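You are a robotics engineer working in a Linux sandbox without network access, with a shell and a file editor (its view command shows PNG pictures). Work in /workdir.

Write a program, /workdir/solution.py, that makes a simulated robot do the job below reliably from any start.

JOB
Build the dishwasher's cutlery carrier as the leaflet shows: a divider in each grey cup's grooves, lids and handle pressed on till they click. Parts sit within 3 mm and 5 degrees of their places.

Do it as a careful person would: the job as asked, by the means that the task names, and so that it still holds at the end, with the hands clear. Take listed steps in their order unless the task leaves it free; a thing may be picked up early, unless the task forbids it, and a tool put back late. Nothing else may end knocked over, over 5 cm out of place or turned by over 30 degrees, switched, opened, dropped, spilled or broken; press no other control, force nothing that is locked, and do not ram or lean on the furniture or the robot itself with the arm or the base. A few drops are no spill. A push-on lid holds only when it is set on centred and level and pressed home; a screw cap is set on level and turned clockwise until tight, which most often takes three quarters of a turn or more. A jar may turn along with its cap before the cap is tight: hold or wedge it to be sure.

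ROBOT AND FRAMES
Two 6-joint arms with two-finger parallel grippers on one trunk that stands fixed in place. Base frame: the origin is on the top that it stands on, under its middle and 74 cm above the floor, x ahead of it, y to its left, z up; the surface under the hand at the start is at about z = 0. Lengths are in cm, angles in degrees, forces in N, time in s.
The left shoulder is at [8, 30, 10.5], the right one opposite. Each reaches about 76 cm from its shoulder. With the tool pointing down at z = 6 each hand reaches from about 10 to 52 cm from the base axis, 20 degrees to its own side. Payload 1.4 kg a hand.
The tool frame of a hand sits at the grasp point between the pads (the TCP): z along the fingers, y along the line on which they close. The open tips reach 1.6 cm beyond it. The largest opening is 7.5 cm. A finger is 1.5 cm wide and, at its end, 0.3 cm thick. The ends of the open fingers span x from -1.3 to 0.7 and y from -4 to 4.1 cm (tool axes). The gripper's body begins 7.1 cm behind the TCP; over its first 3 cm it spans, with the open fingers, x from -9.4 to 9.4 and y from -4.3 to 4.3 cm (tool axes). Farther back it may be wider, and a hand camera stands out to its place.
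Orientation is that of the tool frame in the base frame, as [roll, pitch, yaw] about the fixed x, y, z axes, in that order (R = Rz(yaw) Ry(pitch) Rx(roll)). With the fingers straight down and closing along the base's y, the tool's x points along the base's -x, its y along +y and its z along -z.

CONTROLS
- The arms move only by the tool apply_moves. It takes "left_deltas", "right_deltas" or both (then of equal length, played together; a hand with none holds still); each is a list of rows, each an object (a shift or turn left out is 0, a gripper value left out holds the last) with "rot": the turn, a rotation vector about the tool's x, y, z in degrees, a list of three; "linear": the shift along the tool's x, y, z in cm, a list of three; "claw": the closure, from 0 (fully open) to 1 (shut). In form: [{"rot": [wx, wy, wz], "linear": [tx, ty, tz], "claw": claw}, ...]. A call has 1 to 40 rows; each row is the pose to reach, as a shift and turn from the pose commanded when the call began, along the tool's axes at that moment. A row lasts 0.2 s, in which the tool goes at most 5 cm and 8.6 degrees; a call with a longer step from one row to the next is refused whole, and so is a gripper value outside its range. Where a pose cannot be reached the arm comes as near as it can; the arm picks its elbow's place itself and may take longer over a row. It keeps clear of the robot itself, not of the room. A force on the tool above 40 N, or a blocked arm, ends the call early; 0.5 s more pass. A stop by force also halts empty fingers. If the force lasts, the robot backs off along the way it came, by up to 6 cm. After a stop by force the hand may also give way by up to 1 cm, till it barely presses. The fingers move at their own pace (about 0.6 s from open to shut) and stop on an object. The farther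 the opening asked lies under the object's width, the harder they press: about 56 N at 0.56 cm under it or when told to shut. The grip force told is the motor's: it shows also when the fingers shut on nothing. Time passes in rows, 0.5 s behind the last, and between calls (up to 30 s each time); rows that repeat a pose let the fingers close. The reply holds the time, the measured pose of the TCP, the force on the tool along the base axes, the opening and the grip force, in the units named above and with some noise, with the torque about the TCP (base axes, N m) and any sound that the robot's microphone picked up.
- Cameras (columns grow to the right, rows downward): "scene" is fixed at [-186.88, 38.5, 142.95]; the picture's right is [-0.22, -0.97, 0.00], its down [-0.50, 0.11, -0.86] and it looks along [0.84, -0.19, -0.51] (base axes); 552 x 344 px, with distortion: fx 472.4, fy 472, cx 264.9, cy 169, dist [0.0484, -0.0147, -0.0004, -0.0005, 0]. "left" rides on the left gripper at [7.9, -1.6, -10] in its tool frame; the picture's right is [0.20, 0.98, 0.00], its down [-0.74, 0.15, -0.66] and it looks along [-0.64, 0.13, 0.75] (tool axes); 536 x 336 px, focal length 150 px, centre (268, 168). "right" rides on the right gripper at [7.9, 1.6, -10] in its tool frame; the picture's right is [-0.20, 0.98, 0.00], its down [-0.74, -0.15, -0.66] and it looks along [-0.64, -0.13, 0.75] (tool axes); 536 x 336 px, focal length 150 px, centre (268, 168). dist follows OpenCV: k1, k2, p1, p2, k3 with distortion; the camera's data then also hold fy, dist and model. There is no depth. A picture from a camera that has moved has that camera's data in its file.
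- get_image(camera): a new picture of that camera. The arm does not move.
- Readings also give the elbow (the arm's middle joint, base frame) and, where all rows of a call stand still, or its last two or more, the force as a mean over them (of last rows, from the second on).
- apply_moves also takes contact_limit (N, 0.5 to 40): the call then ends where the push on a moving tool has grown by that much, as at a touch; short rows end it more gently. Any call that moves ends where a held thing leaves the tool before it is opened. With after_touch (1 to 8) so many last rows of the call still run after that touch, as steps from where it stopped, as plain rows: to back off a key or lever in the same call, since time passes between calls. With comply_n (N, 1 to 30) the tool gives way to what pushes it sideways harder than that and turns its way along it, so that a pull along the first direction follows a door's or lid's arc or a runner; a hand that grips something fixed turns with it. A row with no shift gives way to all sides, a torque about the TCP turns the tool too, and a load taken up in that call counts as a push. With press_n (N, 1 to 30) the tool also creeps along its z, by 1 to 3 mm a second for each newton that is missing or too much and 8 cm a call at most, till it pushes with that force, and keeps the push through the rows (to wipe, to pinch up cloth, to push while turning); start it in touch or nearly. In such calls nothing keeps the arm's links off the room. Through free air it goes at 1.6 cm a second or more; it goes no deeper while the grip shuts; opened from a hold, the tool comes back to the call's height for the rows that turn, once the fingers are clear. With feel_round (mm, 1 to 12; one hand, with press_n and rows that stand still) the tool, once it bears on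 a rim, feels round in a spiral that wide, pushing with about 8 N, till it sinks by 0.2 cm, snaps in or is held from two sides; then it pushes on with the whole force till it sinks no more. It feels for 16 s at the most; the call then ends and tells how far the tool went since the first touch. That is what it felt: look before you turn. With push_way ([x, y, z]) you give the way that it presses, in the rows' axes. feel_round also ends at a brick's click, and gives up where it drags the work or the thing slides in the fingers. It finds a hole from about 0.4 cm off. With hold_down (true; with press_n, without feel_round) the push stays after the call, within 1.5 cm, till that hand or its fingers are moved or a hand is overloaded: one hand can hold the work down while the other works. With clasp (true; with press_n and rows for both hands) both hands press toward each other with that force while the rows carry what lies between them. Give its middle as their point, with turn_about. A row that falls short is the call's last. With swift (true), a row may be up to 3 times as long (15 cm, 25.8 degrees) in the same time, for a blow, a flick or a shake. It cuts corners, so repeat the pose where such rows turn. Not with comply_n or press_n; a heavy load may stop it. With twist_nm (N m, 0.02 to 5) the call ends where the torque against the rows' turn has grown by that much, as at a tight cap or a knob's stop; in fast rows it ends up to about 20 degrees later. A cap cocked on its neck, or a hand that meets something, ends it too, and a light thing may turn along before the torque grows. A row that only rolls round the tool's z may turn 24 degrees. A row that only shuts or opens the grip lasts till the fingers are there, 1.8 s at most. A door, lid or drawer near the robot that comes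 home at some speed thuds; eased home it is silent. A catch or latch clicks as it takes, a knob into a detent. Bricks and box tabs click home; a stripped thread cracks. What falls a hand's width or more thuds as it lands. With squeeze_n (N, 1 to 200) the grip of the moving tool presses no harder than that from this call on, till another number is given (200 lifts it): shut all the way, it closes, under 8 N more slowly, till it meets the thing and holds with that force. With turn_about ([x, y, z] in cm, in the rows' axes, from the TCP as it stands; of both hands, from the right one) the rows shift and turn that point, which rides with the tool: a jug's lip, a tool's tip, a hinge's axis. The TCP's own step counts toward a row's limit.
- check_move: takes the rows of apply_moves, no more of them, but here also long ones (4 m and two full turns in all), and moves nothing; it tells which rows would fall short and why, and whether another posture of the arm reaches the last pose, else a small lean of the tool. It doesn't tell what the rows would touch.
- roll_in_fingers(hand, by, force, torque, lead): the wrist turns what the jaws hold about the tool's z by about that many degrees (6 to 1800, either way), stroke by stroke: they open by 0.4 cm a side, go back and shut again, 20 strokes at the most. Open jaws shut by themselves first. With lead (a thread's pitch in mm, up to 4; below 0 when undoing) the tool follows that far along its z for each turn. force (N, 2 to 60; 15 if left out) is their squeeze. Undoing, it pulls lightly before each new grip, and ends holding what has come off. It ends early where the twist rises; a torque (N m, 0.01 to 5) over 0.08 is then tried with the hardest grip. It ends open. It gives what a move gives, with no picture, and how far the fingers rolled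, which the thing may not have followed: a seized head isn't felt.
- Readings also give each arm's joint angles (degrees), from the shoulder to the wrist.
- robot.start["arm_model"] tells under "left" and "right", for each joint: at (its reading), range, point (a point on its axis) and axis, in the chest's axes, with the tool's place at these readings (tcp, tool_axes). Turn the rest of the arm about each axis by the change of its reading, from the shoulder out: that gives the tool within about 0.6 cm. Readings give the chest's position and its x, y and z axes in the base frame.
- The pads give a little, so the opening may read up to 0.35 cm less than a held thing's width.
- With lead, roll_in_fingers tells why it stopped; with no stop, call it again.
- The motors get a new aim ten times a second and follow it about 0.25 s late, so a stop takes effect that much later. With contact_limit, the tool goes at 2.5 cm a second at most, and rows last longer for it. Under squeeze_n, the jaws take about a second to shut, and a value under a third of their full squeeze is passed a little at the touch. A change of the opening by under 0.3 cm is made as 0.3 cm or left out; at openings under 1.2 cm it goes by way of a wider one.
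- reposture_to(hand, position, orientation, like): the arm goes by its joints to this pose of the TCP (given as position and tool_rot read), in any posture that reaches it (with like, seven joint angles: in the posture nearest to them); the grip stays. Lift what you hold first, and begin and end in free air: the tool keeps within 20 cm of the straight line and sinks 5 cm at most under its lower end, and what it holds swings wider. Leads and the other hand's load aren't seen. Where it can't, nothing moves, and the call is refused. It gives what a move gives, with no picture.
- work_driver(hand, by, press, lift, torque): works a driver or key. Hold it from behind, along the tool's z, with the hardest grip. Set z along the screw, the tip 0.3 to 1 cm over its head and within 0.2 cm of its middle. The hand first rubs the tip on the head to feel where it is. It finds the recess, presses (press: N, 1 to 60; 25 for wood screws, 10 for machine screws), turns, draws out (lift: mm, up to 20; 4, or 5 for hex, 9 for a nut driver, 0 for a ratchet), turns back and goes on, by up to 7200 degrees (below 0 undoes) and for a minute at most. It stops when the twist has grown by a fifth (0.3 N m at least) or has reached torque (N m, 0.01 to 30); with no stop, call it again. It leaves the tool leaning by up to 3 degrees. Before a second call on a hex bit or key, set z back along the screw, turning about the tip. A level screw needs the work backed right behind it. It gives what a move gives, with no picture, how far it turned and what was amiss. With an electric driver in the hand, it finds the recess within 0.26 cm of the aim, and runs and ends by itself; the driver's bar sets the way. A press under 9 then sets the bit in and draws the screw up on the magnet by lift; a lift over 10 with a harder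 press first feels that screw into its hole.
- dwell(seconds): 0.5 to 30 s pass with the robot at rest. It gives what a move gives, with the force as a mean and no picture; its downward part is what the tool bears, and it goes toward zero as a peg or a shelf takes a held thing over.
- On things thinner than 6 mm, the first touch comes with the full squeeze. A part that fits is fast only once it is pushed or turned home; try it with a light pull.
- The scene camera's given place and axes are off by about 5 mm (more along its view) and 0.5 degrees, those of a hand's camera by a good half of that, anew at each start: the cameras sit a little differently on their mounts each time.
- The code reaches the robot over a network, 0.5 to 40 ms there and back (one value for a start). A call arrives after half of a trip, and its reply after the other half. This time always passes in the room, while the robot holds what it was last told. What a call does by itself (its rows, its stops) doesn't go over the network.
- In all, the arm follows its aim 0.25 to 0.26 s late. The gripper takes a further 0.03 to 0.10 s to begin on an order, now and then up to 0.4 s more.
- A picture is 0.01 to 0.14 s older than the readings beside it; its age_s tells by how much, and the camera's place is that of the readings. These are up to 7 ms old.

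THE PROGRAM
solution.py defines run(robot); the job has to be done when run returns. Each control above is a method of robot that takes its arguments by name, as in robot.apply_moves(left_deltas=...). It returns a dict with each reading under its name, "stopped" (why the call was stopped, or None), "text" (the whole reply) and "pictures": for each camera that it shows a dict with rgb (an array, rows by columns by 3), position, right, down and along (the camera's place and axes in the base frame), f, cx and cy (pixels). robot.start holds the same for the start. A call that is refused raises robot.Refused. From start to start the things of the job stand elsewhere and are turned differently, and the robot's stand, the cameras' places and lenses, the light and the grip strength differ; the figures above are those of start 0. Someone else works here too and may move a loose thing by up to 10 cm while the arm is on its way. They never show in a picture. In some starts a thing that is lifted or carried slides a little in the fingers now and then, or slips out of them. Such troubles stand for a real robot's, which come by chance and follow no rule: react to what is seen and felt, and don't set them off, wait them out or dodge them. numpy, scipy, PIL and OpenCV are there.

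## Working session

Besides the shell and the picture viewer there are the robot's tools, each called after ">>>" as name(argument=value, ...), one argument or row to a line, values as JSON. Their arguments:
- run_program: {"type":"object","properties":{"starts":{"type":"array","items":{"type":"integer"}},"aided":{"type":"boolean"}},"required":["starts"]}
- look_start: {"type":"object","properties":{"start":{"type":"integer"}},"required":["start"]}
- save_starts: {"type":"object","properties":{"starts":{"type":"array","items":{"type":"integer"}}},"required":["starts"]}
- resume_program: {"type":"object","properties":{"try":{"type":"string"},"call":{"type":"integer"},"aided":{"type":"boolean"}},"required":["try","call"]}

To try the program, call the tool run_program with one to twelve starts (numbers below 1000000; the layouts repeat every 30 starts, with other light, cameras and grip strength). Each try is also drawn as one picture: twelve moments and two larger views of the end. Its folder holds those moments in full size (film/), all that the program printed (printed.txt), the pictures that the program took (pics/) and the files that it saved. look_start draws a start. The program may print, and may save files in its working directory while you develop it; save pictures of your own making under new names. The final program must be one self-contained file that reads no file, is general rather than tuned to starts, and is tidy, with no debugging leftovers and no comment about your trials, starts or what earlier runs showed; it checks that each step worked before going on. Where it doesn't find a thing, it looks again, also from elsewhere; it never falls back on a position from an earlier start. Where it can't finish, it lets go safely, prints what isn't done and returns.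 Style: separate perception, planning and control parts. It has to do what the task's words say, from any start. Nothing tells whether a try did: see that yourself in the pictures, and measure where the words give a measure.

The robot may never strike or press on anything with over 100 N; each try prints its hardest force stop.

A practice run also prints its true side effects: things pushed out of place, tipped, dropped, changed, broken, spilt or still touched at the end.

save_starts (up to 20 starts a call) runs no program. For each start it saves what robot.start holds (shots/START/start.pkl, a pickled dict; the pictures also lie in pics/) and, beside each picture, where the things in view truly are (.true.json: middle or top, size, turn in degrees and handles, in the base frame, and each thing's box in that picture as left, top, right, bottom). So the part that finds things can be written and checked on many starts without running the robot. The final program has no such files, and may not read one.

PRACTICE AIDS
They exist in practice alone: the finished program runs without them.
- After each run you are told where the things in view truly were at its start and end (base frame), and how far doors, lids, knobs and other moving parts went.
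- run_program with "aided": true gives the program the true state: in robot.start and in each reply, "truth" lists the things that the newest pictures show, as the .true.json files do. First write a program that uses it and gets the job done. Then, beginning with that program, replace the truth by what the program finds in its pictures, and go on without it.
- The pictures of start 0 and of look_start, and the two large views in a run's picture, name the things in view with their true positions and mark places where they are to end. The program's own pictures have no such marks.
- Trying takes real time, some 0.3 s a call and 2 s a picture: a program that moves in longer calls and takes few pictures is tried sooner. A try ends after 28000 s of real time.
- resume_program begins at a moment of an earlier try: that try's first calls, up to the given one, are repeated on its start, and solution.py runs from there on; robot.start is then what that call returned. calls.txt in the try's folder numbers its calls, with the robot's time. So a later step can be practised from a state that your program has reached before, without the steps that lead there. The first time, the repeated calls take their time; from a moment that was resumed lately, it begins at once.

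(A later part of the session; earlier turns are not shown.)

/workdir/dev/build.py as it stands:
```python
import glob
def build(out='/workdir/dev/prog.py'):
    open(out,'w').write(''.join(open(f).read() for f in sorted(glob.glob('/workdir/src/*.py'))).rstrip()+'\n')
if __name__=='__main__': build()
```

```bash
cd /workdir && python3 dev/build.py && cat dev/t_plan.py | head -80; cat dev/drops.py; cat dev/stub.sh; cat solution.py
```

```text
from t_feat import *
def seeded(s):
    class R: start=pickle.load(open(f'/workdir/shots/{s}/start.pkl','rb'))
    b=Builder(R); T=things(s); place_truth(b.world,T)
    for t in T:
        if 'leaflet' in t['name']: b.world.missing()[0].lay(on_table(*t['centre'][:2],t['yaw']%180)@shift(0,9.6,0)@turn('x',30))
    for h in b.arms: h.assume(parked_joints(h.sign))
    return b
if __name__=='__main__':
 for s in eval(sys.argv[1]):
    b=seeded(s); txt=['']; t0=time.time()
    def pitch(g): return np.degrees(np.arccos(-g.pose[2,2]))*np.sign(-g.pose[2,0]*-1)
    def carry_out(m):
        if m.place.entry:
            seat=m.place.entry.seat; txt[0]+=' %s'%f'{m.hand.side[0]}{pitch(m.grip):+.0f}/{m.cost:.1f}'.ljust(9); m.part.put(seat.holder,seat.local,seat.play); seat.part=m.part
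        else: txt[0]+=f' ({m.hand.side[0]}>{m.place.pose[0,3]:.0f},{m.place.pose[1,3]:.0f})'; m.part.lay(m.place.pose)
    def haul(m):
        p=m.place.pose@inverse(m.part.pose())@b.frame.pose(); o=b.frame.pose(); txt[0]+=f' [{m.hand.side[0]}{m.cost:.0f} {o[0,3]:.0f},{o[1,3]:.0f},{heading(o)%180:.0f}>{p[0,3]:.0f},{p[1,3]:.0f},{heading(p)%180:.0f}]'; b.frame.lay(p)
    def seek(root): root.lay(on_table(30,25,0)); txt[0]+=' ?'
    b.carry_out,b.haul,b.seek=carry_out,haul,seek
    for n in range(25):
        try:
            if not b.advance(): break
        except Setback as e:
            seat=b.next_seat(); p=[p for p in b.world.stock if p.kind is seat.kind and all(p is not o.part for o in b.seats)][0]
            p.put(seat.holder,seat.local,seat.play); seat.part=p; txt[0]+=' --------'
    print('%2d'%s,txt[0],'%.0fs'%(time.time()-t0),flush=True)
"""practice only: lets a carried part go on purpose, to exercise the recovery"""
from harness import *
ARMED=[]   # (kind, fraction)
def install():
    play0=Arm.play
    def play(s,postures,opening=None,**o):
        part=s.world.load(s.hand)
        if part and ARMED and ARMED[0][0] is part.kind and len(postures)>8 and opening is None and not o:
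            k=max(1,int(ARMED.pop(0)[1]*len(postures))); postures=list(postures)
            out('DROP',part.kind.name,k,len(postures))
            apply0=s.robot.apply_moves
            def apply(**kw):
                rows=kw[s.side+'_deltas']; del rows[k+4:]; rows[min(k,len(rows))-1]['claw']=float(max(0,1-(s.hand.opening+.7)/7.5))
                apply0(**kw); return apply0(**{s.side+'_deltas':[{'claw':1.0}]})
            class R:
                Refused=s.robot.Refused; apply_moves=staticmethod(apply)
            real=s.robot; s.robot=R
            try: return play0(s,postures[:k+4])
            finally: s.robot=real
        return play0(s,postures,opening,**o)
    Arm.play=play
def tip_out(b,arm,part,axis,rng):
    """carries the held part over a free spot, tilts it and lets go"""
    w=b.world; room=Room(w,arm.hand,other_at=parked_joints(-arm.hand.sign)); dots=np.r_[finger_dots(arm.hand.opening+1.5),carry(part.local(),part.kind.dots)]
    spots=Mover(w,part).spots(count=3)
    for k in range(3000):
        spot=spots[rng.integers(len(spots))].pose if spots and k<1500 else on_table(rng.uniform(20,40),rng.uniform(-30,10),rng.uniform(0,360))
        lo,hi=(100,150) if part.kind in LIDS and k<1200 else (50,90)
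        P=spot@turn(axis,rng.choice([-1,1])*rng.uniform(lo,hi))@shift(*-part.kind.middle); P[2,3]+=rng.uniform(1,6+k/200)-carry(P,part.kind.dots)[:,2].min()
        j=arm.hand.joints_for(P@inverse(part.local()))
        if joint_room(j)>5 and room.clearance(j[None],dots)[0]>1:
            try: arm.travel(j)
            except Setback: continue
            out('TIP OUT',part.kind.name,P[:3,3],P[2,2]); arm.play([arm.aim]*5,min(arm.hand.opening+1.5,7.5)); return
    out('no tip-out pose')
def show_truth(part,tag):
    t,c=truth_of(part,TRUTH); out('  TRUTH',tag,part.kind.name,t and (t['centre'],t['tilt']),'model',c,'%.0f'%np.degrees(np.arccos(np.clip(part.pose()[2,2],-1,1))))
def quick(robot):
    rng=np.random.default_rng(startno()); b=Builder(robot); b.survey(); w=b.world; seat0=b.next_seat()
    order=[(DIVIDER,'x'),(BLUE_LID,'x'),(HANDLE,'x'),(GREY_CUP,'y')]; k=startno()%4
    for kind,axis in order[k:]+order[:k]:
        m=min([Mover(w,p) for p in w.all(kind)],key=lambda m:m.taking.min()); part=m.part; hand,grip=m.options[m.taking.argmin()]
        seat=b.racks.get(part) or (seat0 if kind is GREY_CUP else Seat(kind,w.all(GREEN_CUP)[0],shift(0,0,9.3),.7,spread(.03,.03,.02,.2,.2,.4)))
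        try: arm=b.use(hand); b.take(arm,part,grip); tip_out(b,arm,part,axis,rng)
        except Setback as e: out('SETBACK',e)
        b.setbacks=1
        for _ in range(7):
            try:
                if part.parent in b.arms:
                    if kind is not GREY_CUP and not part.parent.grip.makeshift: step=b.put_away(part); step=step if step.cost<np.inf else b.step_with(part,seat)
                    else: step=b.step_with(part,seat)
                else:
                    if not part.found: b.seek(part,seat); show_truth(part,'found')
                    if not part.tumbled: out('UPRIGHT'); break
                    step=choose_step(w,[part],seat,0) if kind is not BLUE_LID else Step()
                    if step.cost==np.inf: step=choose_rescue(w,part,.7*b.setbacks)
                if step.cost==np.inf: out('NO WAY'); break
                if part.parent in b.arms and step.hand is not part.parent: b.hand_over(step)
                else: b.carry_out(step)
                if part.parent not in b.arms: out('RECOVERED',kind.name); show_truth(part,'end'); break
            except Setback as e: out('SETBACK',e); b.setbacks+=1
        if part.parent in b.arms: b.let_go(b.arms[part.parent],part)
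    b.leave()
def job(plan):
    """the real job, with drops: plan = [(kind, 'x' | 'y' | fraction of the way)]"""
    def run(robot):
        install(); rng=np.random.default_rng(startno()); insert0=Builder.insert; todo=list(plan)
        def insert(b,arm,part,entry):
            if todo and todo[0][0] is part.kind:
                how=todo.pop(0)[1]
                if isinstance(how,str): tip_out(b,arm,part,how,rng)
                else: ARMED[:]=[(part.kind,how)]
            return insert0(b,arm,part,entry)
        Builder.insert=insert; prog.run(robot)
    return run
cat > /workdir/solution.py <<'F'
import sys; sys.path.insert(0,'/workdir/dev')
from harness import *
CFG['calls']=1; CFG['ck']=('grey cup','green cup','divider','slotted lid','handle')
def run(robot): guarded(prog.run,robot)
F
import sys; sys.path.insert(0,'/workdir/dev')
from drops import *
CFG['calls']=1; CFG['ck']=('grey cup','green cup','divider','slotted lid','handle')
PLANS={70:[(GREY_CUP,0.3),(DIVIDER,0.3),(BLUE_LID,0.5)],
71:[(GREY_CUP,0.6),(DIVIDER,0.7),(HANDLE,0.3)],
72:[(GREEN_CUP,0.4),(BLUE_LID,0.85),(HANDLE,0.7)],
73:[(GREY_CUP,0.15),(DIVIDER,0.15),(GREEN_LID,0.4)],
74:[(DIVIDER,0.5),(BLUE_LID,0.25),(HANDLE,0.12)],
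77:[(DIVIDER,0.9),(BLUE_LID,0.65),(HANDLE,0.5)],
78:[(GREEN_CUP,0.8),(DIVIDER,0.1),(GREEN_LID,0.75)],
79:[(BLUE_LID,0.15),(GREEN_LID,0.9),(HANDLE,0.9)]}
def run(robot): guarded(job(PLANS[startno()]),robot)
```

```bash
cd /workdir && cat src/c_perception.py | cut -c1-200 | sed -n 1,330p
```

```text
# ======================================================================================
# Perception
# ======================================================================================

class Picture:
    """A hand camera's picture, prepared for measuring edges and colours."""

    def __init__(self, shot, hand):
        rgb = shot["rgb"].astype(np.float32)
        self.height, self.width = rgb.shape[:2]
        self.focal, self.centre = shot["f"], np.array([shot["cx"], shot["cy"]]) - 0.5
        self.tone = cv2.GaussianBlur(np.log(rgb + 20), (0, 0), 0.6)
        self.rgb, self.hand, self.joints, self.opening = rgb, hand, hand.joints, hand.opening
        slopes = np.hypot(*np.gradient(self.tone.mean(2)))
        self.contrast = np.clip(0.2 * np.percentile(slopes, 97), 0.035, 0.06)

    def blind(self):
        """Marks the pixels that the camera's own hand takes up."""
        mask = np.zeros((self.height, self.width), np.uint8)
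        housing = np.array([[73, 168], [-47, 168], [-87, 128], [-117, 83], [-104, 56], [108, 56], [103, 108]])
        cv2.fillPoly(mask, [np.int32(housing * [-self.hand.sign, 1] + self.centre + 0.5)], 1)
        for corners in finger_corners(self.opening):
            for piece in (corners[:8], corners[4:]):
                pixels = np.int32(np.round(self.project(carry(inverse(self.hand.mount()), piece))))
                cv2.fillConvexPoly(mask, cv2.convexHull(pixels), 1)
        return cv2.dilate(mask, np.ones((5, 5), np.uint8))

    def to_camera(self):
        return inverse(self.hand.camera_at(self.joints))

    def size_of(self, kind, pose):
        """How large a thing at this pose in the camera shows."""
        points = carry(pose, kind.plain.points[::8])
        return np.sum(self.shows(points) / np.maximum(np.linalg.norm(points, axis=1), 15) ** 2)

    def project(self, points):
        return self.focal * points[..., :2] / np.maximum(points[..., 2:], 0.5) + self.centre

    def shows(self, points):
        """Whether points (in the camera's axes) fall into the free part of the picture."""
        pixels = self.project(points)
        inside = (points[..., 2] > 1.5) & (pixels > 2).all(-1) & (pixels < [self.width - 3, self.height - 3]).all(-1)
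        return inside & (self.lookup(self.blind, pixels) == 0)

    def lookup(self, layer, pixels):
        columns = np.clip(pixels[..., 0] + 0.5, 0, self.width - 1).astype(int)
        rows = np.clip(pixels[..., 1] + 0.5, 0, self.height - 1).astype(int)
        return layer[rows, columns]

    def hues(self):
        """Each pixel's class of colour; the hand's dark grey housing gives the white balance."""
        housing = self.rgb[-28:-4, self.width // 2 - 18:self.width // 2 + 18].mean((0, 1))
        tone = np.log(cv2.GaussianBlur(self.rgb, (0, 0), 0.7) + 5) - np.log(housing + 5)
        chroma = tone[..., [0, 2]] - tone[..., [1]]
        classes = {WOOD: (0.2, -0.22), GREY: (0, 0), GREEN: (-0.7, -0.06), BLUE: (-0.4, 0.4)}
        return np.argmin([np.sum((chroma - np.float32(classes[hue])) ** 2, -1) for hue in sorted(classes)], 0)

    def directions(self):
        """For each pixel and eight directions, how well an edge nearby runs that way."""
        grey = self.tone.mean(2, keepdims=True)
        vivid = grey + 2 * (self.tone - grey)
        dx, dy = (cv2.Sobel(vivid, -1, *order, scale=1 / 8) for order in ((1, 0), (0, 1)))
        xx, yy, xy = (np.mean(product, 2) for product in (dx * dx, dy * dy, dx * dy))
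        strength, across = (xx + yy) / (xx + yy + 0.05 ** 2), np.arctan2(2 * xy, xx - yy)
        layers = np.dstack([strength * np.maximum(-np.cos(across - k * np.pi / 4), 0) ** 3 for k in range(8)])
        layers = cv2.GaussianBlur(cv2.dilate(np.float32(layers), np.ones((3, 3))), (0, 0), 1.0)
        return layers - 0.5 * cv2.blur(layers, (15, 15))

    def runs_along(self, points, ahead):
        """How well an edge runs from each point (in the camera's axes) toward the one ahead of it."""
        pixels = self.project(points)
        run = self.project(ahead) - pixels
        direction = np.round(np.arctan2(run[..., 1:], run[..., :1]) * 8 / np.pi).astype(int) % 8
        return np.take_along_axis(self.lookup(self.directions, pixels), direction, -1)[..., 0]

    def edges_across(self, pixels, normals, reach):
        """Scans across each pixel in half-pixel steps: the edges' offsets and strengths (0 to 1)."""
        steps = np.arange(-reach - 1, reach + 1.1, 0.5, dtype=np.float32)
        line = np.float32(pixels)[:, None] + steps[:, None] * np.float32(normals)[:, None]
        sideways = np.float32(normals[:, None, ::-1] * [1, -1])
        profile = sum(cv2.remap(self.tone, line + k * sideways, None, cv2.INTER_LINEAR,
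                                borderMode=cv2.BORDER_REPLICATE) for k in (-1, 0, 1)) / 3
        red, green, blue = np.moveaxis(profile[:, 2:] - profile[:, :-2], -1, 0)
        grey = (red + green + blue) / 3
        slope = np.sqrt(grey ** 2 + 4 * ((red - grey) ** 2 + (green - grey) ** 2 + (blue - grey) ** 2))
        before, here, after = slope[:, :-2], slope[:, 1:-1], slope[:, 2:]
        peak = (here >= after) & (here > before)
        offsets = steps[2:-2] + 0.25 * peak * (before - after) / np.minimum(before - 2 * here + after, -1e-6)
        return offsets, peak * here ** 2 / (here ** 2 + self.contrast ** 2)


class Edges:
    """Points on a thing's edges, in its own axes, that a picture should show."""

    def __init__(self, picture, points, along):
        self.picture, self.points, self.along = picture, points, along
        self.share, self.clarity = 1.0, np.ones(len(points))

    @classmethod
    def in_view(cls, picture, solid, pose, screens=(), most=600):
        """The solid's edges that neither it nor the screens (solid, pose in the camera) hide."""
        eye = inverse(pose)[:3, 3]
        facing = ((eye - solid.points) * solid.outward > 0).sum(1)
        index = np.nonzero(np.where(solid.convex, facing > 0, facing == 2))[0]
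        lifted = solid.points + 0.02 * solid.outward
        index = index[~solid.hides(eye, lifted[index])]
        unscreened = max(len(index), 1)
        index = index[picture.shows(carry(pose, solid.points[index]))]
        for other, other_pose in screens:
            camera = inverse(other_pose)
            index = index[~other.hides(camera[:3, 3], carry(camera @ pose, lifted[index]))]
        tally = np.cumsum(solid.salience[index])
        chosen = index[np.diff(np.floor(tally * min(most / max(tally.max(initial=0), 1), 1)), prepend=0) > 0]
        edges = cls(picture, solid.points[chosen], solid.along[chosen])
        edges.share = len(index) / unscreened
        if len(index):
            edges.discount_crowded(pose, solid.points[index], solid.along[index])
        return edges

    def discount_crowded(self, pose, points, along):
        """Trusts an edge less where a parallel one runs too near for the picture to tell them apart."""
        pixels, normals, _, _ = self.linearise(pose)
        apart = np.float32(self.picture.project(carry(pose, points)))[None] - np.float32(pixels)[:, None]
        across = np.abs(apart[..., 0] * normals[:, :1] + apart[..., 1] * normals[:, 1:])
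        lengthwise = np.abs(apart[..., 0] * normals[:, 1:] - apart[..., 1] * normals[:, :1])
        rival = (across > 0.4) & (lengthwise < 2.5) & (self.along @ along.T > 0.5)
        self.clarity = np.clip((np.where(rival, across, 9).min(1) / 2.5) ** 2, 0.15, 1)

    def linearise(self, pose):
        """Pixels, normals, the pixels' shift along these per twist of the thing, and weights."""
        points, along = carry(pose, self.points), self.along @ pose[:3, :3].T
        depth = np.maximum(points[:, 2:], 1.0)
        tangents = along[:, :2] * depth - points[:, :2] * along[:, 2:]
        lengths = np.linalg.norm(tangents, axis=1, keepdims=True) + 1e-9
        normals = tangents[:, ::-1] * [-1, 1] / lengths
        scale = self.picture.focal / depth
        gradient = np.c_[normals, -(normals * points[:, :2] / depth).sum(1)] * scale @ pose[:3, :3]
        weights = np.minimum(0.15 * lengths * scale / depth, 1)[:, 0] * self.clarity
        return self.picture.project(points), normals, np.c_[gradient, np.cross(self.points, gradient)], weights

    def doubt(self, pose, covariance):
        """How many pixels the edges may be off."""
        _, _, jacobian, weights = self.linearise(pose)
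        return np.sqrt(np.average((jacobian @ covariance * jacobian).sum(1), weights=weights))

    def match(self, poses):
        """A quick score for each of many poses."""
        points, ahead = (carry(np.float32(poses), np.float32(self.points + k * self.along)) for k in (0, 0.2))
        return np.mean(self.picture.runs_along(points, ahead) * self.picture.shows(points), 1)

    def search(self, pose, twist, covariance, scale, rng):
        """The best of many twists that move the edges by about `scale` pixels."""
        pixels, normals, jacobian, weights = self.linearise(pose @ from_twist(twist))
        prior = np.linalg.inv(covariance)
        narrowed = np.linalg.inv(prior + jacobian.T * weights @ jacobian / (weights.sum() * scale ** 2))
        trials = rng.standard_normal((700, 6)) @ np.linalg.cholesky(narrowed).T * 1.3
        trials[0] = 0
        reach, width = np.ceil(3 * scale), max(0.8, scale / 3)
        _, strengths = self.picture.edges_across(pixels, normals, reach)
        table = np.zeros_like(strengths)
        for k in range(-int(4 * width), int(4 * width) + 1):
            np.maximum(table, np.roll(strengths, k, 1) * np.float32(np.exp(-(k / width) ** 2 / 8)), out=table)
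        table[:, [0, -1]] = 0.2
        columns = np.clip(2 * (np.float32(trials) @ np.float32(jacobian.T) + reach) + 0.5, 0, table.shape[1] - 1)
        scores = table[np.arange(len(table)), columns.astype(np.int32)] @ weights / weights.sum()
        trials += twist
        return trials[np.argmax(scores - 0.004 * (trials @ prior * trials).sum(1))]

    def refine(self, pose, twist, covariance):
        """Draws the edges onto the nearest ones in the picture: twist, its information and a score."""
        prior = np.linalg.inv(covariance)
        for width in (1.5, 1.2, 1.0, 0.8, 0.8):
            pixels, normals, jacobian, weights = self.linearise(pose @ from_twist(twist))
            offsets, strengths = self.picture.edges_across(pixels, normals, np.ceil(2.5 * width))
            strengths = strengths * np.exp(-0.5 * (offsets / width) ** 2)
            best = np.arange(len(pixels)), strengths.argmax(1)
            independent = 30 / (30 + weights.sum())
            weighted = jacobian.T * weights * strengths[best] * independent / (0.5 * width) ** 2
            information = weighted @ jacobian
            twist = twist + np.linalg.solve(information + prior, weighted @ offsets[best] - prior @ twist)
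        return twist, information, np.average(strengths[best], weights=weights)


class Fit:
    """Where a picture shows a thing that was expected at `pose` in the camera, give or take `covariance`."""

    def __init__(self, picture, kind, pose, covariance, screens, rng):
        self.score = self.size = self.doubt = 0.0
        edges, twist = Edges.in_view(picture, kind.plain, pose, screens, 250), np.zeros(6)
        self.share = edges.share
        if len(edges.points) < 15:
            return
        self.doubt = edges.doubt(pose, covariance)
        scale = min(1.5 * self.doubt, 14)
        while scale > 4:
            twist = edges.search(pose, twist, covariance, scale, rng)
            scale /= 2
        edges = Edges.in_view(picture, kind.fine, pose @ from_twist(twist), screens)
        if len(edges.points) < 15:
            return
        while scale > 1.2:
            twist = edges.search(pose, twist, covariance, scale, rng)
            scale /= 2
        twist, information, self.score = edges.refine(pose, twist, covariance)
        trust = np.linalg.inv(np.eye(6) + information @ kind.roughness)
        self.information, self.pull = trust @ information, trust @ np.linalg.solve(covariance, twist)
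        self.pose = pose @ from_twist(twist)
        self.size = edges.linearise(self.pose)[3].sum()

    def good(self):
        """A strong match, the stronger where it could have caught the wrong edges."""
        return self.size > 25 and self.score > (0.45 if self.share > 0.55 or self.doubt < 2.5 else 0.62)


def mean_score(fits):
    return sum(fit.size * fit.score for fit in fits) / (sum(fit.size for fit in fits) + 1)


class Hand:
    """What is known of one arm: its readings, and by how much the true hand lies off them."""

    BASE, OFFSET, SAG, PLAY, TOOL, MOUNT = (slice(k, k + 6) for k in range(0, 36, 6))
    PLAY_COVARIANCE = np.diag([0.15, 0.15, 0.2, 0.25, 0.3, 0.3]) ** 2

    def __init__(self, world, side):
        self.world, self.side, self.sign = world, side, SIDES[side]
        mean = np.zeros(36)
        mean[self.BASE] = 0, 0, -0.3, 0, np.radians(-1.1), 0
        mean[self.SAG] = 0, 0.07, 0.07, 0.5, 0.15, 0
        self.slot = world.extend(mean, block_diag(
            spread(0.8, 0.3, 0.4, 0.3, 0.5, 0.3), np.diag([0.5, 0.6, 1, 1, 1.3, 2]) ** 2,
            np.diag([0.01, 0.04, 0.1, 0.2, 0.2, 0.01]) ** 2, self.PLAY_COVARIANCE,
            spread(0.25, 0.25, 0.3, 0.3, 0.3, 0.3), spread(0.15, 0.16, 0.25, 0.2, 0.2, 0.2)))
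        self.joints, self.opening, self.grip = np.zeros(6), OPEN, None

    def read(self, reply):
        tool = shift(*reply[self.side + "_position"])
        tool[:3, :3] = Rotation.from_euler("xyz", reply[self.side + "_tool_rot"], degrees=True).as_matrix()
        joints, finer = np.delete(reply[self.side + "_joint angles"], 2), solve_joints(self.sign, tool)
        if np.all(np.abs(finer - joints) < 1):
            joints = finer
        self.assume(joints)
        self.opening = reply[self.side + "_grip_width"]

    def assume(self, joints):
        """Takes the arm to stand at these readings; the joints' play is forgotten as far as they differ."""
        moved = np.abs(joints - self.joints)
        kept = np.exp(-(moved + 0.3 * moved.max()) / 25)
        self.world.fade(self.slot[self.PLAY], kept, self.PLAY_COVARIANCE * (1 - kept ** 2))
        self.joints = joints

    def frames(self, joints):
        """The true frames of links and tool at these joint readings."""
        errors = self.world.state[self.slot]
        sag = errors[self.SAG] * gravity_torques(self.sign, link_frames(self.sign, joints))
        base = arm_base(self.sign) @ from_twist(errors[self.BASE]) @ inverse(arm_base(self.sign))
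        frames = [base @ f for f in link_frames(self.sign, joints + errors[self.OFFSET] + errors[self.PLAY] + sag)]
        frames[-1] = frames[-1] @ from_twist(errors[self.TOOL])
        return frames

    def joints_for(self, tool):
        """The joint readings at which the tool truly has this pose (or array of poses)."""
        joints = wanted = solve_joints(self.sign, tool)
        for _ in range(3):
            joints = joints + wanted - solve_joints(self.sign, self.frames(joints)[-1])
        return joints

    def pose(self):
        return self.frames(self.joints)[-1]

    def mount(self):
        return camera_mount(self.sign) @ from_twist(self.world.state[self.slot[self.MOUNT]])

    def camera_at(self, joints):
        return self.frames(joints)[-1] @ self.mount()

    def camera(self):
        return self.camera_at(self.joints)

    def locate(self):
        """The tool's pose, and its twist in the base frame per change of the world's state."""
        frames = self.frames(self.joints)
        per_degree = np.radians(joint_axes(self.sign, frames))
        torques = gravity_torques(self.sign, frames)
        jacobian = np.zeros((6, len(self.world.state)))
        jacobian[:, self.slot[:self.MOUNT.start]] = np.hstack([
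            adjoint(arm_base(self.sign)), per_degree, per_degree * torques, per_degree, adjoint(frames[-1])])
        return frames[-1], jacobian

    def locate_camera(self):
        tool, jacobian = self.locate()
        camera = tool @ self.mount()
        jacobian[:, self.slot[self.MOUNT]] = adjoint(camera)
        return camera, jacobian


class Part:
    """A thing whose pose is tracked: on the table, in a hand or seated in another part."""

    def __init__(self, world, kind):
        self.world, self.kind = world, kind
        self.found, self.tumbled, self.last_place = False, False, None
        self.slot = world.extend(np.zeros(6), np.eye(6))
        self.parent, self.anchor, self.slack = None, np.eye(4), np.zeros((6, 6))

    def put(self, parent, pose, covariance, slack=None):
        """Sets the pose anew, in the axes of the parent (None for the table).

        The slack tells how the part may shift unnoticed; it is the covariance if left out.
        """
        self.parent, self.anchor, self.slack = parent, pose, covariance if slack is None else slack
        self.world.fade(self.slot, np.zeros(6), covariance)
        self.found = True

    def lay(self, pose, sigma=0.3):
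        """Sets the pose anew as one of rest: standing on the table, or lying anyhow."""
        self.tumbled = not np.allclose(pose[2], self.kind.rest[2], atol=0.02)
        if not self.tumbled:
            level = inverse(pose) @ shift(*pose[:2, 3], 0)
            self.put(None, pose, spread(sigma, sigma, 0.01, 0.03, 0.03, min(10 * sigma, 30), about=level),
                     spread(0.3, 0.3, 0.002, 0.01, 0.01, 3, about=level))
        else:
            loose = spread(1, 1, 1, 10, 10, 10, about=shift(*self.kind.middle))
            self.put(None, pose, sigma ** 2 * loose, 0.07 * loose)

    def lose(self):
        """Keeps the part's place only as a hint where to look for it."""
```

```bash
cd /workdir && cat src/c_perception.py | cut -c1-200 | sed -n 330,540p; cat src/d_search.py
```

```text
        """Keeps the part's place only as a hint where to look for it."""
        self.last_place = carry(self.pose(), self.kind.middle[None])[0]
        self.put(None, self.pose(), np.eye(6))
        self.found = False

    def root(self):
        """The part at the bottom of the assembly that this one is in."""
        return self.parent.root() if isinstance(self.parent, Part) else self

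    def members(self):
        return [part for part in self.world.stock if part.root() is self]

    def loosen(self, covariance):
        self.world.fade(self.slot, np.ones(6), covariance)

    def slips(self, count):
        """Random motions of the part in its own axes, well beyond its slack; in a seat, it can only rise."""
        twists = self.world.rng.multivariate_normal(np.zeros(6), 9 * self.slack, count, method="eigh")
        if isinstance(self.parent, Part):
            twists[:, 2] = np.abs(twists[:, 2])
        return np.linalg.matrix_power(np.array([from_twist(twist / 8) for twist in twists]), 8)

    def local(self):
        return self.anchor @ from_twist(self.world.state[self.slot])

    def pose(self):
        return self.local() if self.parent is None else self.parent.pose() @ self.local()

    def locate(self):
        pose, jacobian = np.eye(4), np.zeros((6, len(self.world.state)))
        if self.parent is not None:
            pose, jacobian = self.parent.locate()
        pose = pose @ self.local()
        jacobian[:, self.slot] = adjoint(pose)
        return pose, jacobian


class World:
    """A Kalman filter over both arms' errors and the poses of all things found."""

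    def __init__(self):
        self.state, self.covariance = np.zeros(0), np.zeros((0, 0))
        self.rng = np.random.default_rng(0)
        self.hands = {side: Hand(self, side) for side in SIDES}
        self.stock = []

    @property
    def parts(self):
        """The things whose place is known."""
        return [part for part in self.stock if part.root().found]

    def missing(self):
        return [part for part in self.stock if part.root() is part and not part.found]

    def extend(self, mean, covariance):
        self.state, self.covariance = np.r_[self.state, mean], block_diag(self.covariance, covariance)
        return np.arange(len(self.state))[-len(mean):]

    def fade(self, slot, kept, covariance):
        self.state[slot] *= kept
        self.covariance[slot] *= kept[:, None]
        self.covariance[:, slot] *= kept
        self.covariance[np.ix_(slot, slot)] += covariance

    def add(self, kind):
        self.stock.append(Part(self, kind))
        return self.stock[-1]

    def all(self, kind):
        return [part for part in self.parts if part.kind is kind]

    def other(self, hand):
        return next(other for other in self.hands.values() if other is not hand)

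    def load(self, hand):
        """The part in that hand, if any."""
        return next((part for part in self.parts if part.parent is hand), None)

    def seen_from(self, hand, thing):
        """A thing's pose in the hand's camera, and its own twist per change of the state."""
        camera, camera_jacobian = hand.locate_camera()
        pose, jacobian = thing.locate()
        return inverse(camera) @ pose, adjoint(inverse(pose)) @ (jacobian - camera_jacobian)

    def absorb(self, hand, thing, measured, information, pull):
        """Corrects the state by a fit: the thing's pose in the camera, and which way the edges still pull it."""
        start = self.state.copy()
        for _ in range(2):
            pose, jacobian = self.seen_from(hand, thing)
            cross = self.covariance @ jacobian.T
            gain = cross @ np.linalg.inv(np.eye(6) + information @ jacobian @ cross)
            miss = to_twist(inverse(pose) @ measured) + jacobian @ (self.state - start)
            self.state = start + gain @ (pull + information @ miss)
        self.covariance -= gain @ information @ cross.T
        self.covariance = (self.covariance + self.covariance.T) / 2

    def measure_mount(self, hand, picture):
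        """Finds how the camera sits on the open hand from the hand's outline."""
        lines = HAND_OUTLINE * [1, -hand.sign, 1]
        points = np.concatenate([np.linspace(a, b, 21)[1::2] for a, b in lines])
        along = np.repeat(lines[:, 1] - lines[:, 0], 10, 0)
        edges = Edges(picture, points, along / np.linalg.norm(along, axis=1, keepdims=True))
        pose, jacobian = self.seen_from(hand, hand)
        covariance, twist = jacobian @ self.covariance @ jacobian.T, np.zeros(6)
        for scale in (6, 3, 1.5):
            twist = edges.search(pose, twist, covariance, scale, self.rng)
        twist, information, score = edges.refine(pose, twist, covariance)
        if score > 0.45:
            self.absorb(hand, hand, pose @ from_twist(twist), information, np.linalg.solve(covariance, twist))

    @contextlib.contextmanager
    def as_in(self, picture):
        """Takes the arm to stand, for a while, as it did when it took an earlier picture."""
        now = picture.hand.joints
        picture.hand.assume(picture.joints)
        yield picture.hand
        picture.hand.assume(now)

    @contextlib.contextmanager
    def on_trial(self, missing):
        """Undoes what is learnt while a missing thing is tried at some place."""
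        before = self.state.copy(), self.covariance.copy()
        yield
        (self.state, self.covariance), missing.found = before, False

    def poses_in(self, hand):
        """Each known thing's pose in the hand's camera."""
        camera = inverse(hand.camera())
        return {part: camera @ part.pose() for part in self.parts}

    def screens(self, hand, part):
        """The shapes that may hide a part from the hand's camera, with their poses in it."""
        gripper = GRIPPER, inverse(hand.camera()) @ self.other(hand).pose() @ shift(-1, 0, 0)
        return [(other.kind.plain, pose) for other, pose in self.poses_in(hand).items() if other is not part] + [gripper]

    def largest_first(self, hand, picture):
        poses = self.poses_in(hand)
        return sorted(poses, key=lambda part: -picture.size_of(part.kind, poses[part]))

    def fit(self, hand, picture, part):
        """Fits one part where it is expected, and takes a good fit in."""
        pose, jacobian = self.seen_from(hand, part)
        fit = Fit(picture, part.kind, pose, jacobian @ self.covariance @ jacobian.T, self.screens(hand, part), self.rng)
        if fit.good():
            self.absorb(hand, part, fit.pose, fit.information, fit.pull)
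        return fit

    def likely_slips(self, hand, picture, link, part):
        """The wide motions of a link that bring one of its parts best onto the picture's edges."""
        pose, own, slips = self.seen_from(hand, part)[0], inverse(link.pose()) @ part.pose(), link.slips(2500)
        edges = Edges.in_view(picture, part.kind.plain, pose, self.screens(hand, part), 100)
        return slips[np.argsort(-edges.match(pose @ inverse(own) @ slips @ own))[:3]] if len(edges.points) else []

    def follow(self, hand, picture, link, parts, widely=False):
        """Fits the parts that move with a link: as expected or, if that suits them all clearly better, shifted.

        A seated link can only be found to stand proud of its seat.
        """
        def moment():
            return self.state.copy(), self.covariance.copy(), link.anchor

        def outcome(handicap):
            fits = {part: self.fit(hand, picture, part) for part in parts}
            rating = mean_score(fits.values()) - handicap
            possible = link.root() is link or link.pose()[2, 3] > height + PROUD
            shown = link.parent is hand or any(fit.good() for fit in fits.values())
            if not handicap or possible and shown and rating > 0.42:
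                outcomes.append((rating, fits, moment()))
            self.state, self.covariance, link.anchor = start[0].copy(), start[1].copy(), start[2]

        start, height, outcomes = moment(), link.pose()[2, 3], []
        outcome(0)
        plain_to_see = [part for part, fit in outcomes[0][1].items() if fit.share > 0.25]
        if plain_to_see and widely:
            for slip in self.likely_slips(hand, picture, link, plain_to_see[0]):
                link.put(link.parent, link.local() @ slip, link.slack / 2, link.slack)
                outcome(0.08 if link.parent is hand else 0.12)
        elif plain_to_see and outcomes[0][0] < 0.7:
            link.loosen(link.slack)
            outcome(0.05)
        _, fits, (self.state, self.covariance, link.anchor) = max(outcomes, key=lambda result: result[0])
        return fits

    def track(self, hand, picture, wanted=(), most=6):
        """Fits the wanted things and those that show best, what the other hand holds last, and returns their fits."""
        order = [part for rank, part in enumerate(self.largest_first(hand, picture)) if rank < most or part in wanted]
        order.sort(key=lambda part: part.parent is self.other(hand))
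        assemblies, fits = {}, {}
        for part in order:
            assemblies.setdefault(part.root(), []).append(part)
        for root, parts in assemblies.items():
            fits.update(self.follow(hand, picture, root, parts))
        for part in order:
            if fits[part].size > 40 and (part in wanted or part.root() is not part and fits[part].share > 0.5):
                for link, parts in {part.root(): assemblies.pop(part.root(), []), part: [part]}.items():
                    if parts and mean_score([fits[member] for member in parts]) < 0.55:
                        fits.update(self.follow(hand, picture, link, parts, widely=True))
        return fits

class View:
    """A picture, where its camera stood, and what the known things hide in it."""

    def __init__(self, world, picture):
        self.picture = picture
        self.to_camera = picture.to_camera()
        self.nearest = self.paint([box for part in world.parts for box in carry(part.pose(), part.kind.boxes)])

    def paint(self, boxes, values=None):
        """A layer that holds, for each pixel, the value (or else the distance) of the nearest box there."""
        layer = np.full(self.picture.blind.shape, np.inf, np.float32)
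        boxes = carry(self.to_camera, np.reshape(boxes, (-1, 8, 3)))
        distances = np.linalg.norm(boxes, axis=2).min(1)
        for k in np.argsort(-distances):
            if boxes[k, :, 2].min() > 0.5:
                hull = cv2.convexHull(np.int32(self.picture.project(boxes[k]) + 0.5))
                cv2.fillConvexPoly(layer, hull, float((distances if values is None else values)[k]))
        return layer

    def seen(self, poses, points):
        """Pixels of a thing's points at each pose, and how much each counts: nothing if hidden, less if far."""
        points = carry(np.float32(self.to_camera @ poses), np.float32(points))
        pixels, distances = self.picture.project(points), np.linalg.norm(points, axis=-1)
        free = self.picture.shows(points) & (distances < self.picture.lookup(self.nearest, pixels))
        return pixels, free * np.minimum(45 / distances, 1) ** 2


class Hunt:
    """Searches pictures for a thing on the table, together with what stands in it."""

    def __init__(self, world, pictures, root):
        self.views, self.rng, self.kind = [View(world, picture) for picture in pictures], world.rng, root.kind
        pieces = [(part.kind, inverse(root.pose()) @ part.pose()) for part in root.members()]
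        self.boxes = np.concatenate([carry(pose, kind.boxes) for kind, pose in pieces])
        self.hues = np.concatenate([kind.box_hues for kind, _ in pieces])
        self.probes = np.concatenate([0.6 * self.boxes[:, k] + 0.4 * self.boxes.mean(1) for k in (0, 3, 5, 6)])
        rows = np.concatenate([np.dstack([carry(pose, solid.points), carry(pose, solid.points + 0.2 * solid.along),
                                          solid.outward @ pose[:3, :3].T])[solid.convex]
                               for solid, pose in [(kind.plain, pose) for kind, pose in pieces]])
        self.edges = np.float32(np.moveaxis(rows[self.rng.permutation(len(rows))[:150]], 2, 0))
        self.enough = 0.6 * np.sqrt(len(pictures))

    def breadth(self, view, poses):
        """How much a view tells at each pose: little if it shows the thing edge-on."""
        sightlines = inverse(view.to_camera @ poses)[:, :3, 3] - self.kind.middle
        faces = 1 / (self.kind.plain.high - self.kind.plain.low)
        return np.minimum(2.5 * np.abs(sightlines) @ faces / np.linalg.norm(sightlines, axis=1) / np.linalg.norm(faces), 1)[:, None]

    def colouring(self, poses):
        """The share of the thing that has the right hue in the pictures, at each pose."""
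        right = total = 0
        for view in self.views:
            pixels, weights = view.seen(poses, self.probes)
            weights = weights * self.breadth(view, poses)
            right += np.mean(weights * (view.picture.lookup(view.picture.hues, pixels) == np.tile(self.hues, 4)), 1)
            total += weights.mean(1)
        return right / np.maximum(total, self.enough)

    def outline(self, poses, samples=150):
        """How well the thing's edges match the pictures, at each pose."""
        (points, ahead, outward), matched, total = self.edges[:, :samples], 0, 0
        for view in self.views:
            eyes = np.float32(inverse(view.to_camera @ poses)[:, None, :3, 3])
            facing = ((eyes - points) * outward > 0.05).any(2)
            weights = view.seen(poses, points)[1] * self.breadth(view, poses) * facing / (facing.sum(1, keepdims=True) + 1)
            match = view.picture.runs_along(*(carry(np.float32(view.to_camera @ poses), row) for row in (points, ahead)))
            matched, total = matched + (match * weights).sum(1), total + weights.sum(1)
        return matched / np.maximum(total, self.enough)

    def merit(self, poses):
        return self.outline(poses) + 0.4 * self.colouring(poses)

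    def standing(self, count=3):
        """The likeliest distinct poses of the thing standing on the table, with their merits."""
        def poses(rows):
            return on_table(*rows.T) @ self.kind.rest

        period = 360 if self.kind is LEAFLET else 180
        cells = np.mgrid[-14:64:1.5, -78:50:1.5, 0:1].reshape(3, -1).T
        cells = cells[self.colouring(poses(cells)) > 0.25]
        rows = (cells[:, None] + np.outer(np.arange(0, period, 15), [0, 0, 1])).reshape(-1, 3)
        colouring = self.colouring(poses(rows))
        rows, colouring = rows[colouring > 0.45], colouring[colouring > 0.45]
        rows = rows[np.argsort(-self.outline(poses(rows), 24) - 0.2 * colouring)[:1200]]
        for kept, apart, jitter in ((30, 1.5, 1.0), (10, 2.0, 0.5), (count, 2.5, 0)):
            if not len(rows):
                return []
            merits, best = self.merit(poses(rows)), []
            while len(best) < kept and merits.max() > 0:
                best.append((merits.max(), rows[merits.argmax()]))
                away = rows - best[-1][1]
                away[:, 2] = ((away[:, 2] + period / 2) % period - period / 2) / 12
                merits[np.linalg.norm(away, axis=1) < apart] = 0
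            steps = self.rng.normal(0, jitter, (30, 3)) * [0.6, 0.6, 5] * (np.arange(30) > 0)[:, None]
            rows = np.reshape([row + steps for _, row in best], (-1, 3))
        return [(merit, poses(row[None])[0]) for merit, row in best]

    def tumbled(self, near, count=6):
        """The likeliest distinct poses of the thing lying anyhow about a place, bred from random ones."""
        def jolted(poses, turns, shifts):
            motions = np.zeros_like(poses) + np.eye(4)
            motions[:, :3, :3], motions[:, :3, 3] = turns.as_matrix(), shifts
            poses = poses @ middle @ motions @ inverse(middle)
            poses[:, 2, 3] -= np.minimum(lowest(poses), 0)
            return poses

        def lowest(poses):
            return (poses[:, 2, :3] @ corners.T).min(1) + poses[:, 2, 3]

        def distinct(poses, merits, apart, most):
            marks = np.c_[carry(poses, self.kind.middle[None])[:, 0] / apart, np.abs(poses[:, :3, 1:3]).reshape(-1, 6) * 6 / apart]
            order = np.argsort(-merits)
            return order[np.sort(np.unique(np.int16(np.floor(marks[order])), axis=0, return_index=True)[1])[:most]]

        middle, corners, size = shift(*self.kind.middle), self.boxes.reshape(-1, 3), 80000
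        turning = 1.3 / np.linalg.norm(self.kind.middle - self.kind.plain.low)
        faces = Rotation.from_euler("xy", [(0, 0), (180, 0), (90, 0), (0, 90)], degrees=True)[self.rng.integers(4, size=size)]
        leans = Rotation.from_rotvec(self.rng.normal(0, 0.7, (size, 3)) * self.rng.uniform(0, 1, (size, 1)) ** 2)
        poses = jolted(turn("z", self.rng.uniform(0, 360, size)) @ inverse(middle), leans * faces, 0)
        poses[:, :2, 3] += near[:2] + self.rng.normal(0, 6.5, (size, 2))
        poses[:, 2, 3] += 11 * self.rng.uniform(0, 1, size) ** 6 - lowest(poses)
        for kept, children, jitter, samples in ((2500, 10, 1.2, 0), (1200, 15, 0.9, 20), (500, 20, 0.6, 30), (120, 30, 0.45, 50),
                                                (30, 50, 0.25, 80), (count, 1, 0, 150)):
            merits = 0.4 * self.colouring(poses) + (self.outline(poses, samples) if samples else 0)
            best = distinct(poses, merits, 3.0, kept)
            steps = self.rng.normal(0, jitter, (len(best) * children, 6)) * (np.arange(len(best) * children) % children > 0)[:, None]
            poses = jolted(np.repeat(poses[best], children, 0), Rotation.from_rotvec(turning * steps[:, :3]), steps[:, 3:])
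        return poses

    def quality(self, pose, fits):
        """Rates a fitted pose by its edges, the telling hue inside its outline and other hues just outside it."""
        boxes, hue, counts = carry(pose, self.boxes), self.hues.max(), np.zeros(4)
        for view in self.views:
            body = np.uint8(view.paint(boxes, self.hues) == hue)
            free, right = view.picture.blind == 0, view.picture.hues == hue
            inside = free & (body > 0) & (view.paint(boxes) < view.nearest)
            wide, narrow = (cv2.dilate(body, np.ones((k, k))) for k in (9, 3))
            ring = free & (wide > narrow) & np.isinf(view.nearest)
            counts += right[inside].sum(), inside.sum(), np.sum(~right[ring]), ring.sum()
        inside, outside = counts[::2] / (counts[1::2] + 10)
        score = mean_score(fits)
        self.detail = score, self.merit(pose[None])[0], inside, outside  # dev
        return score * self.merit(pose[None])[0] * min(inside / 0.8, 1) * (0.3 + 0.7 * outside)


class Sighting:
    """A place in one picture where a thing may be, though the camera's own place is still in doubt."""

    def __init__(self, world, hunt, root, pose):
        view, = hunt.views
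        self.world, self.picture, self.kind, self.seen = world, view.picture, root.kind, view.to_camera @ pose
        with world.on_trial(root), world.as_in(self.picture) as hand:
            self.lay(root)
            fit = self.apply(root)
            self.seen = world.seen_from(hand, root)[0]
            self.quality = hunt.quality(inverse(view.to_camera) @ self.seen, [fit])

    def lay(self, root):
        pose = self.picture.hand.camera() @ self.seen
        root.lay(on_table(*pose[:2, 3], heading(pose)), 10)

    def apply(self, root):
        """Takes the thing to lie in this line of sight and fits it there."""
        sightline = shift(*self.kind.middle) @ aimed(inverse(self.seen)[:3, 3] - self.kind.middle)
        information = np.linalg.inv(spread(0.5, 0.5, 4, 4, 4, 4, about=sightline))
        self.world.absorb(self.picture.hand, root, self.seen, information, np.zeros(6))
        return self.world.fit(self.picture.hand, self.picture, root)

    def shows(self, root):
        """Whether this is a known thing seen again; if so, the sighting takes over which way round it is."""
        pose, jacobian = self.world.seen_from(self.picture.hand, root)
        covariance = jacobian @ self.world.covariance @ jacobian.T + spread(0.4, 0.4, 0.4, 2, 2, 2)
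        for seen in self.seen @ turn("z", [0, 180]):
            miss = to_twist(inverse(pose) @ seen)
            if miss @ np.linalg.solve(covariance, miss) < 20:
                self.seen = seen
                return True
        return False


def taken(world, root, pose):
    """Whether a thing at this pose would stand in another one that is already known."""
    return any(np.mean(np.all(np.abs(carry(inverse(part.pose()) @ pose, root.kind.dots) - part.kind.middle)
                              < part.kind.plain.high - part.kind.middle, 1)) > 0.1
               for part in world.parts if part.root() is not root)


def calibrate(world, pictures):
    """Finds the green and blue things picture by picture, the clearest first, which ties the cameras together."""
    roots = {root.kind: root for root in world.missing() if root.kind in (GREEN_CUP, *LIDS)}
    sightings = []
    for picture, root in itertools.product(pictures, roots.values()):
        hunt = Hunt(world, [picture], root)
        sightings += [Sighting(world, hunt, root, pose) for merit, pose in hunt.standing() if merit > 0.7]
    for sighting in sorted(sightings, key=lambda sighting: -sighting.quality):
        if sighting.quality < 0.45:
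            break
        with world.as_in(sighting.picture) as hand:
            root = next(filter(sighting.shows, world.all(sighting.kind)), None)
            spare = [part for part in world.missing() if part.kind is sighting.kind]
            if root is None and spare and not taken(world, spare[0], hand.camera() @ sighting.seen):
                root = spare[0]
                sighting.lay(root)
            if root:
                sighting.apply(root)
    for root in reversed(world.parts):
        if taken(world, root, root.pose()):
            root.lose()


def fit_in_all(world, pictures, root, pose):
    """Takes a thing to lie about there and fits it and what stands in it in each picture, the nearest first."""
    root.lay(pose, 0.5)
    fits = []
    for picture in sorted(pictures, key=lambda picture: -picture.size_of(root.kind, picture.to_camera() @ pose))[:6]:
        with world.as_in(picture) as hand:
            fits += [world.fit(hand, picture, part) for part in world.largest_first(hand, picture) if part.root() is root]
    return fits


def find(world, pictures, root, near=None, seats=(), strictness=1.0):
    """Searches the pictures together for a missing thing and tracks it if it shows.

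    It may stand anywhere on the table, have tumbled near a place or have fallen into one of the seats.
    """
    def rated(pose, rating):
        with world.on_trial(root):
            fits = fit_in_all(world, pictures, root, pose)
            return rating(fits), root.pose()

    def lying(pose):
        return rated(pose, lambda fits: 0.85 * hunt.quality(root.pose(), fits))

    hunt = Hunt(world, pictures, root)
    places = [rated(pose, lambda fits: hunt.quality(root.pose(), fits))
              for _, pose in hunt.standing() if not taken(world, root, pose)]
    if near is not None:
        places += map(lying, hunt.tumbled(near))
        places += [lying(pose @ root.kind.upended) for _, pose in sorted(places, key=lambda place: -place[0])[:2]]
    places += [rated(seat.pose(), lambda fits: mean_score(fits) - 0.3) for seat in seats]
    quality, pose = max(places, key=lambda place: place[0], default=(0, None))
    world.log = places  # dev
    if quality > strictness * root.kind.least_quality:
        fit_in_all(world, pictures, root, pose)
    return root.found
```

```bash
cd /workdir/dev && ls ../shots | tr '\n' ' '; sed -i 's/def seek(root): /def seek(root,seat=None): /' t_plan.py; (timeout 560 python3 t_plan.py "range(0,15)" > /tmp/p0.txt 2>&1 &) ; timeout 560 python3 t_plan.py "range(15,30)" > /tmp/p1.txt 2>&1; sleep 5; cat /tmp/p0.txt /tmp/p1.txt
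```

```text
0 1 10 11 12 13 14 15 16 17 18 19 2 20 21 22 23 24 25 26 27 28 29 3 4 5 6 7 8 9  0  l-17/1.6  r-17/1.8  r-30/3.3  (r>16,14) r-17/1.6  r-17/2.0  r-17/2.1  r-17/2.5  r-17/2.0  r-17/2.2  r-17/2.5  r-17/3.1  r-24/2.6  7s
 1  r-17/1.6  l-17/3.1  l-17/2.6  (l>16,8) r-24/1.6  r-17/2.4  r-17/2.9  (l>16,10) [r2 21,-12,177>22,-8,66] r-10/3.4  r-17/2.2  l-17/2.5  r-30/3.4  (l>18,14) r-17/1.9  r-24/2.2  14s
 2  l-17/1.9  l-30/3.4  (l>16,6) r-17/1.4  (l>16,10) r-17/1.4  r-24/2.1  r-17/2.1  r-17/2.7  r-17/2.2  r-17/2.3  r-17/2.6  r-17/3.3  r-24/2.9  8s
 3  r-17/1.6  r-17/2.8  (l>24,8) r-17/1.7  (l>22,10) r-17/3.0  r-17/2.1  r-17/2.4  [r2 18,-16,86>22,-10,86] r-17/2.5  r-17/2.1  r-17/2.2  (r>36,-22) r-17/2.0  r-17/3.7  r-24/2.6  12s
 4  l-17/1.8  l-17/2.3  r-30/2.7  l-30/3.2  r-24/2.1  r-24/2.2  r-17/2.5  l-17/1.7  l-17/1.9  r-17/2.3  l-24/3.1  r-30/3.0  5s
 5  l-17/1.5  r-17/1.8  r-30/2.9  r-36/4.5  r-17/1.9  r-17/2.0  r-17/2.4  r-17/2.0  r-17/2.2  r-17/2.5  r-24/3.7  r-24/2.4  6s
 6  l-17/1.5  r-17/1.8  (l>16,10) r-17/1.6  r-24/3.8  r-17/2.1  r-17/2.2  r-17/3.4  r-17/2.2  r-17/2.4  r-17/2.8  r-17/4.2  r-30/3.2  7s
 7  r-17/1.6  r-17/2.7  (l>20,4) r-10/1.9  r-10/2.7  r-17/2.6  [l2 21,-20,92>22,-10,86] r-17/2.5  r-24/3.2  r-17/2.0  r-17/2.3  r-17/2.5  r-17/3.0  r-30/3.4  10s
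 8  r-17/1.6  r-17/2.3  r-10/2.6  (l>22,2) r-10/2.0  r-17/2.6  [r2 22,-22,87>22,-10,86] r-17/2.3  r-17/2.7  r-17/2.1  r-17/2.2  r-17/2.5  r-17/3.0  r-24/2.9  10s
 9  r-17/1.7  r-30/2.9  r-30/3.6  (l>16,4) r-10/1.9  r-17/2.6  r-24/3.4  [r2 21,-15,90>22,-10,86] r-10/4.1  r-17/2.0  r-17/2.2  r-17/4.0  r-17/3.2  r-24/2.7  10s
10  r-10/2.0  r-10/2.9  (r>22,2) r-17/1.2  r-17/1.7  [r2 23,-32,85>22,-10,86] r-17/2.3  r-17/2.4  r-17/2.6  r-17/2.2  r-17/2.3  r-17/2.5  r-17/3.2  r-43/7.6  9s
11  l-17/1.7  l-17/2.1  (l>16,8) r-17/1.6  r-30/3.8  r-24/2.3  r-17/2.4  r-17/2.7  r-17/2.0  r-17/2.1  r-17/2.3  r-17/2.7  r-24/2.4  6s
12  r-17/1.4  r-17/1.7  r-17/1.8  r-17/1.4  [r2 29,-30,89>22,-10,86] r-24/2.4  r-17/2.4  r-17/2.8  r-17/2.2  r-17/2.3  r-17/2.5  r-17/2.7  r-30/3.7  8s
13  l-17/1.8  l-24/1.9  l-17/3.4  l-30/3.2  r-24/2.3  r-24/2.3  r-17/2.5  l-17/1.7  r-17/2.1  r-17/2.6  l-24/2.6  r-24/2.6  5s
14  l-17/1.3  r-24/2.8  r-24/3.7  (l>22,10) r-17/2.0  r-17/1.8  r-17/1.8  r-17/2.1  r-17/2.1  r-17/2.1  r-17/2.3  r-17/2.8  r-24/2.4  7s
15  r-17/1.6  r-17/2.3  (l>16,0) r-17/1.6  r-30/2.7  r-17/2.2  r-17/2.4  [r1 26,-15,90>22,-10,86] r-17/2.3  r-17/1.9  r-17/2.2  r-17/3.8  r-24/3.6  r-24/2.6  10s
16  l-17/1.5  r-24/2.6  r-24/2.7  (l>18,14) r-17/2.2  r-17/1.9  r-17/2.1  r-10/4.2  l-17/1.7  l-17/1.9  r-17/2.4  r-17/3.6  r-24/2.6  6s
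17  l-17/1.5  r-24/2.2  r-30/4.0  (l>28,6) r-17/1.3  r-17/2.3  r-17/3.0  [r2 23,-14,100>22,-10,86] r-17/4.3  l-17/2.1  r-17/2.3  r-17/2.5  r-17/3.1  r-24/2.5  9s
18  l-17/1.4  l-17/1.8  r-17/2.2  l-24/4.3  r-30/4.3  r-24/2.8  r-17/2.9  l-17/2.2  l-17/2.4  l-30/2.7  l-24/3.9  r-30/2.7  6s
19  r-17/1.9  r-30/3.1  (l>16,-4) r-17/1.5  r-17/1.6  r-17/2.4  (l>34,14) [r2 24,-23,82>22,-10,86] r-17/2.2  r-17/2.7  r-17/2.1  r-17/2.3  r-17/2.6  r-17/4.2  r-24/2.9  14s
20  r-17/1.5  l-17/2.5  (l>18,14) r-17/1.9  r-36/5.0  r-17/1.7  r-17/1.8  r-10/3.8  r-17/1.9  r-10/4.9  (l>34,12) r-24/2.1  r-17/2.8  r-24/2.4  10s
21  r-17/1.6  r-17/2.5  (l>30,0) r-17/1.1  r-24/2.4  r-24/4.1  [r2 26,-22,100>22,-10,86] r-17/2.3  r-17/2.6  r-17/2.2  r-17/2.3  r-17/2.6  r-17/3.6  r-30/3.1  10s
22  r-17/1.5  r-17/1.7  r-24/5.0  r-17/1.3  [r2 23,-31,81>22,-10,76] r-17/2.2  r-17/2.2  r-17/2.6  r-17/2.0  r-17/2.2  r-17/2.4  r-17/2.8  r-36/3.6  8s
23  l-17/1.5  l-17/2.1  r-30/3.2  l-30/5.1  r-24/2.4  r-24/2.5  r-17/3.4  l-17/1.8  l-24/2.3  r-17/2.6  l-24/4.0  r-30/2.8  6s
24  r-17/1.2  r-17/1.3  r-0/3.4   r-17/2.2  [r2 26,-30,90>22,-10,86] r-17/2.3  r-17/2.3  r-17/2.7  r-17/2.1  r-17/2.3  r-17/2.5  r-17/3.1  r-36/7.0  9s
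25  r-17/1.8  r-10/2.4  (l>16,2) r-17/1.3  r-24/2.6  r-17/2.7  [r2 26,-20,90>22,-10,86] r-17/2.5  r-17/3.0  r-17/2.1  r-17/2.2  r-17/2.5  r-17/3.3  r-24/3.1  9s
26  r-17/1.5  r-17/1.6  (r>22,2) r-17/1.2  r-17/1.5  [r2 24,-29,97>22,-10,86] r-17/2.2  r-17/2.3  r-17/2.8  r-17/2.0  r-17/2.3  r-17/2.5  r-17/3.1  r-36/4.0  9s
27  r-17/1.3  r-30/3.1  (l>18,4) r-17/1.5  r-17/2.3  r-17/2.4  [l2 22,-20,95>22,-10,86] r-17/2.4  r-17/3.6  r-17/2.0  r-17/2.2  r-17/2.4  r-17/3.3  r-24/2.9  8s
28  r-17/1.7  r-17/2.5  (r>16,2) r-17/1.0  r-17/1.5  r-17/2.6  [r2 24,-20,98>22,-10,86] r-17/2.2  r-17/2.7  r-17/2.2  r-17/2.3  r-17/2.5  r-17/3.0  r-30/3.1  9s
29  r-17/1.5  r-17/1.6  (l>20,6) r-17/1.1  r-24/2.4  r-17/2.5  [r2 23,-19,101>22,-10,86] r-17/2.3  r-17/3.6  r-17/1.6  r-17/1.9  r-17/2.4  r-17/3.3  r-24/2.8  9s
```

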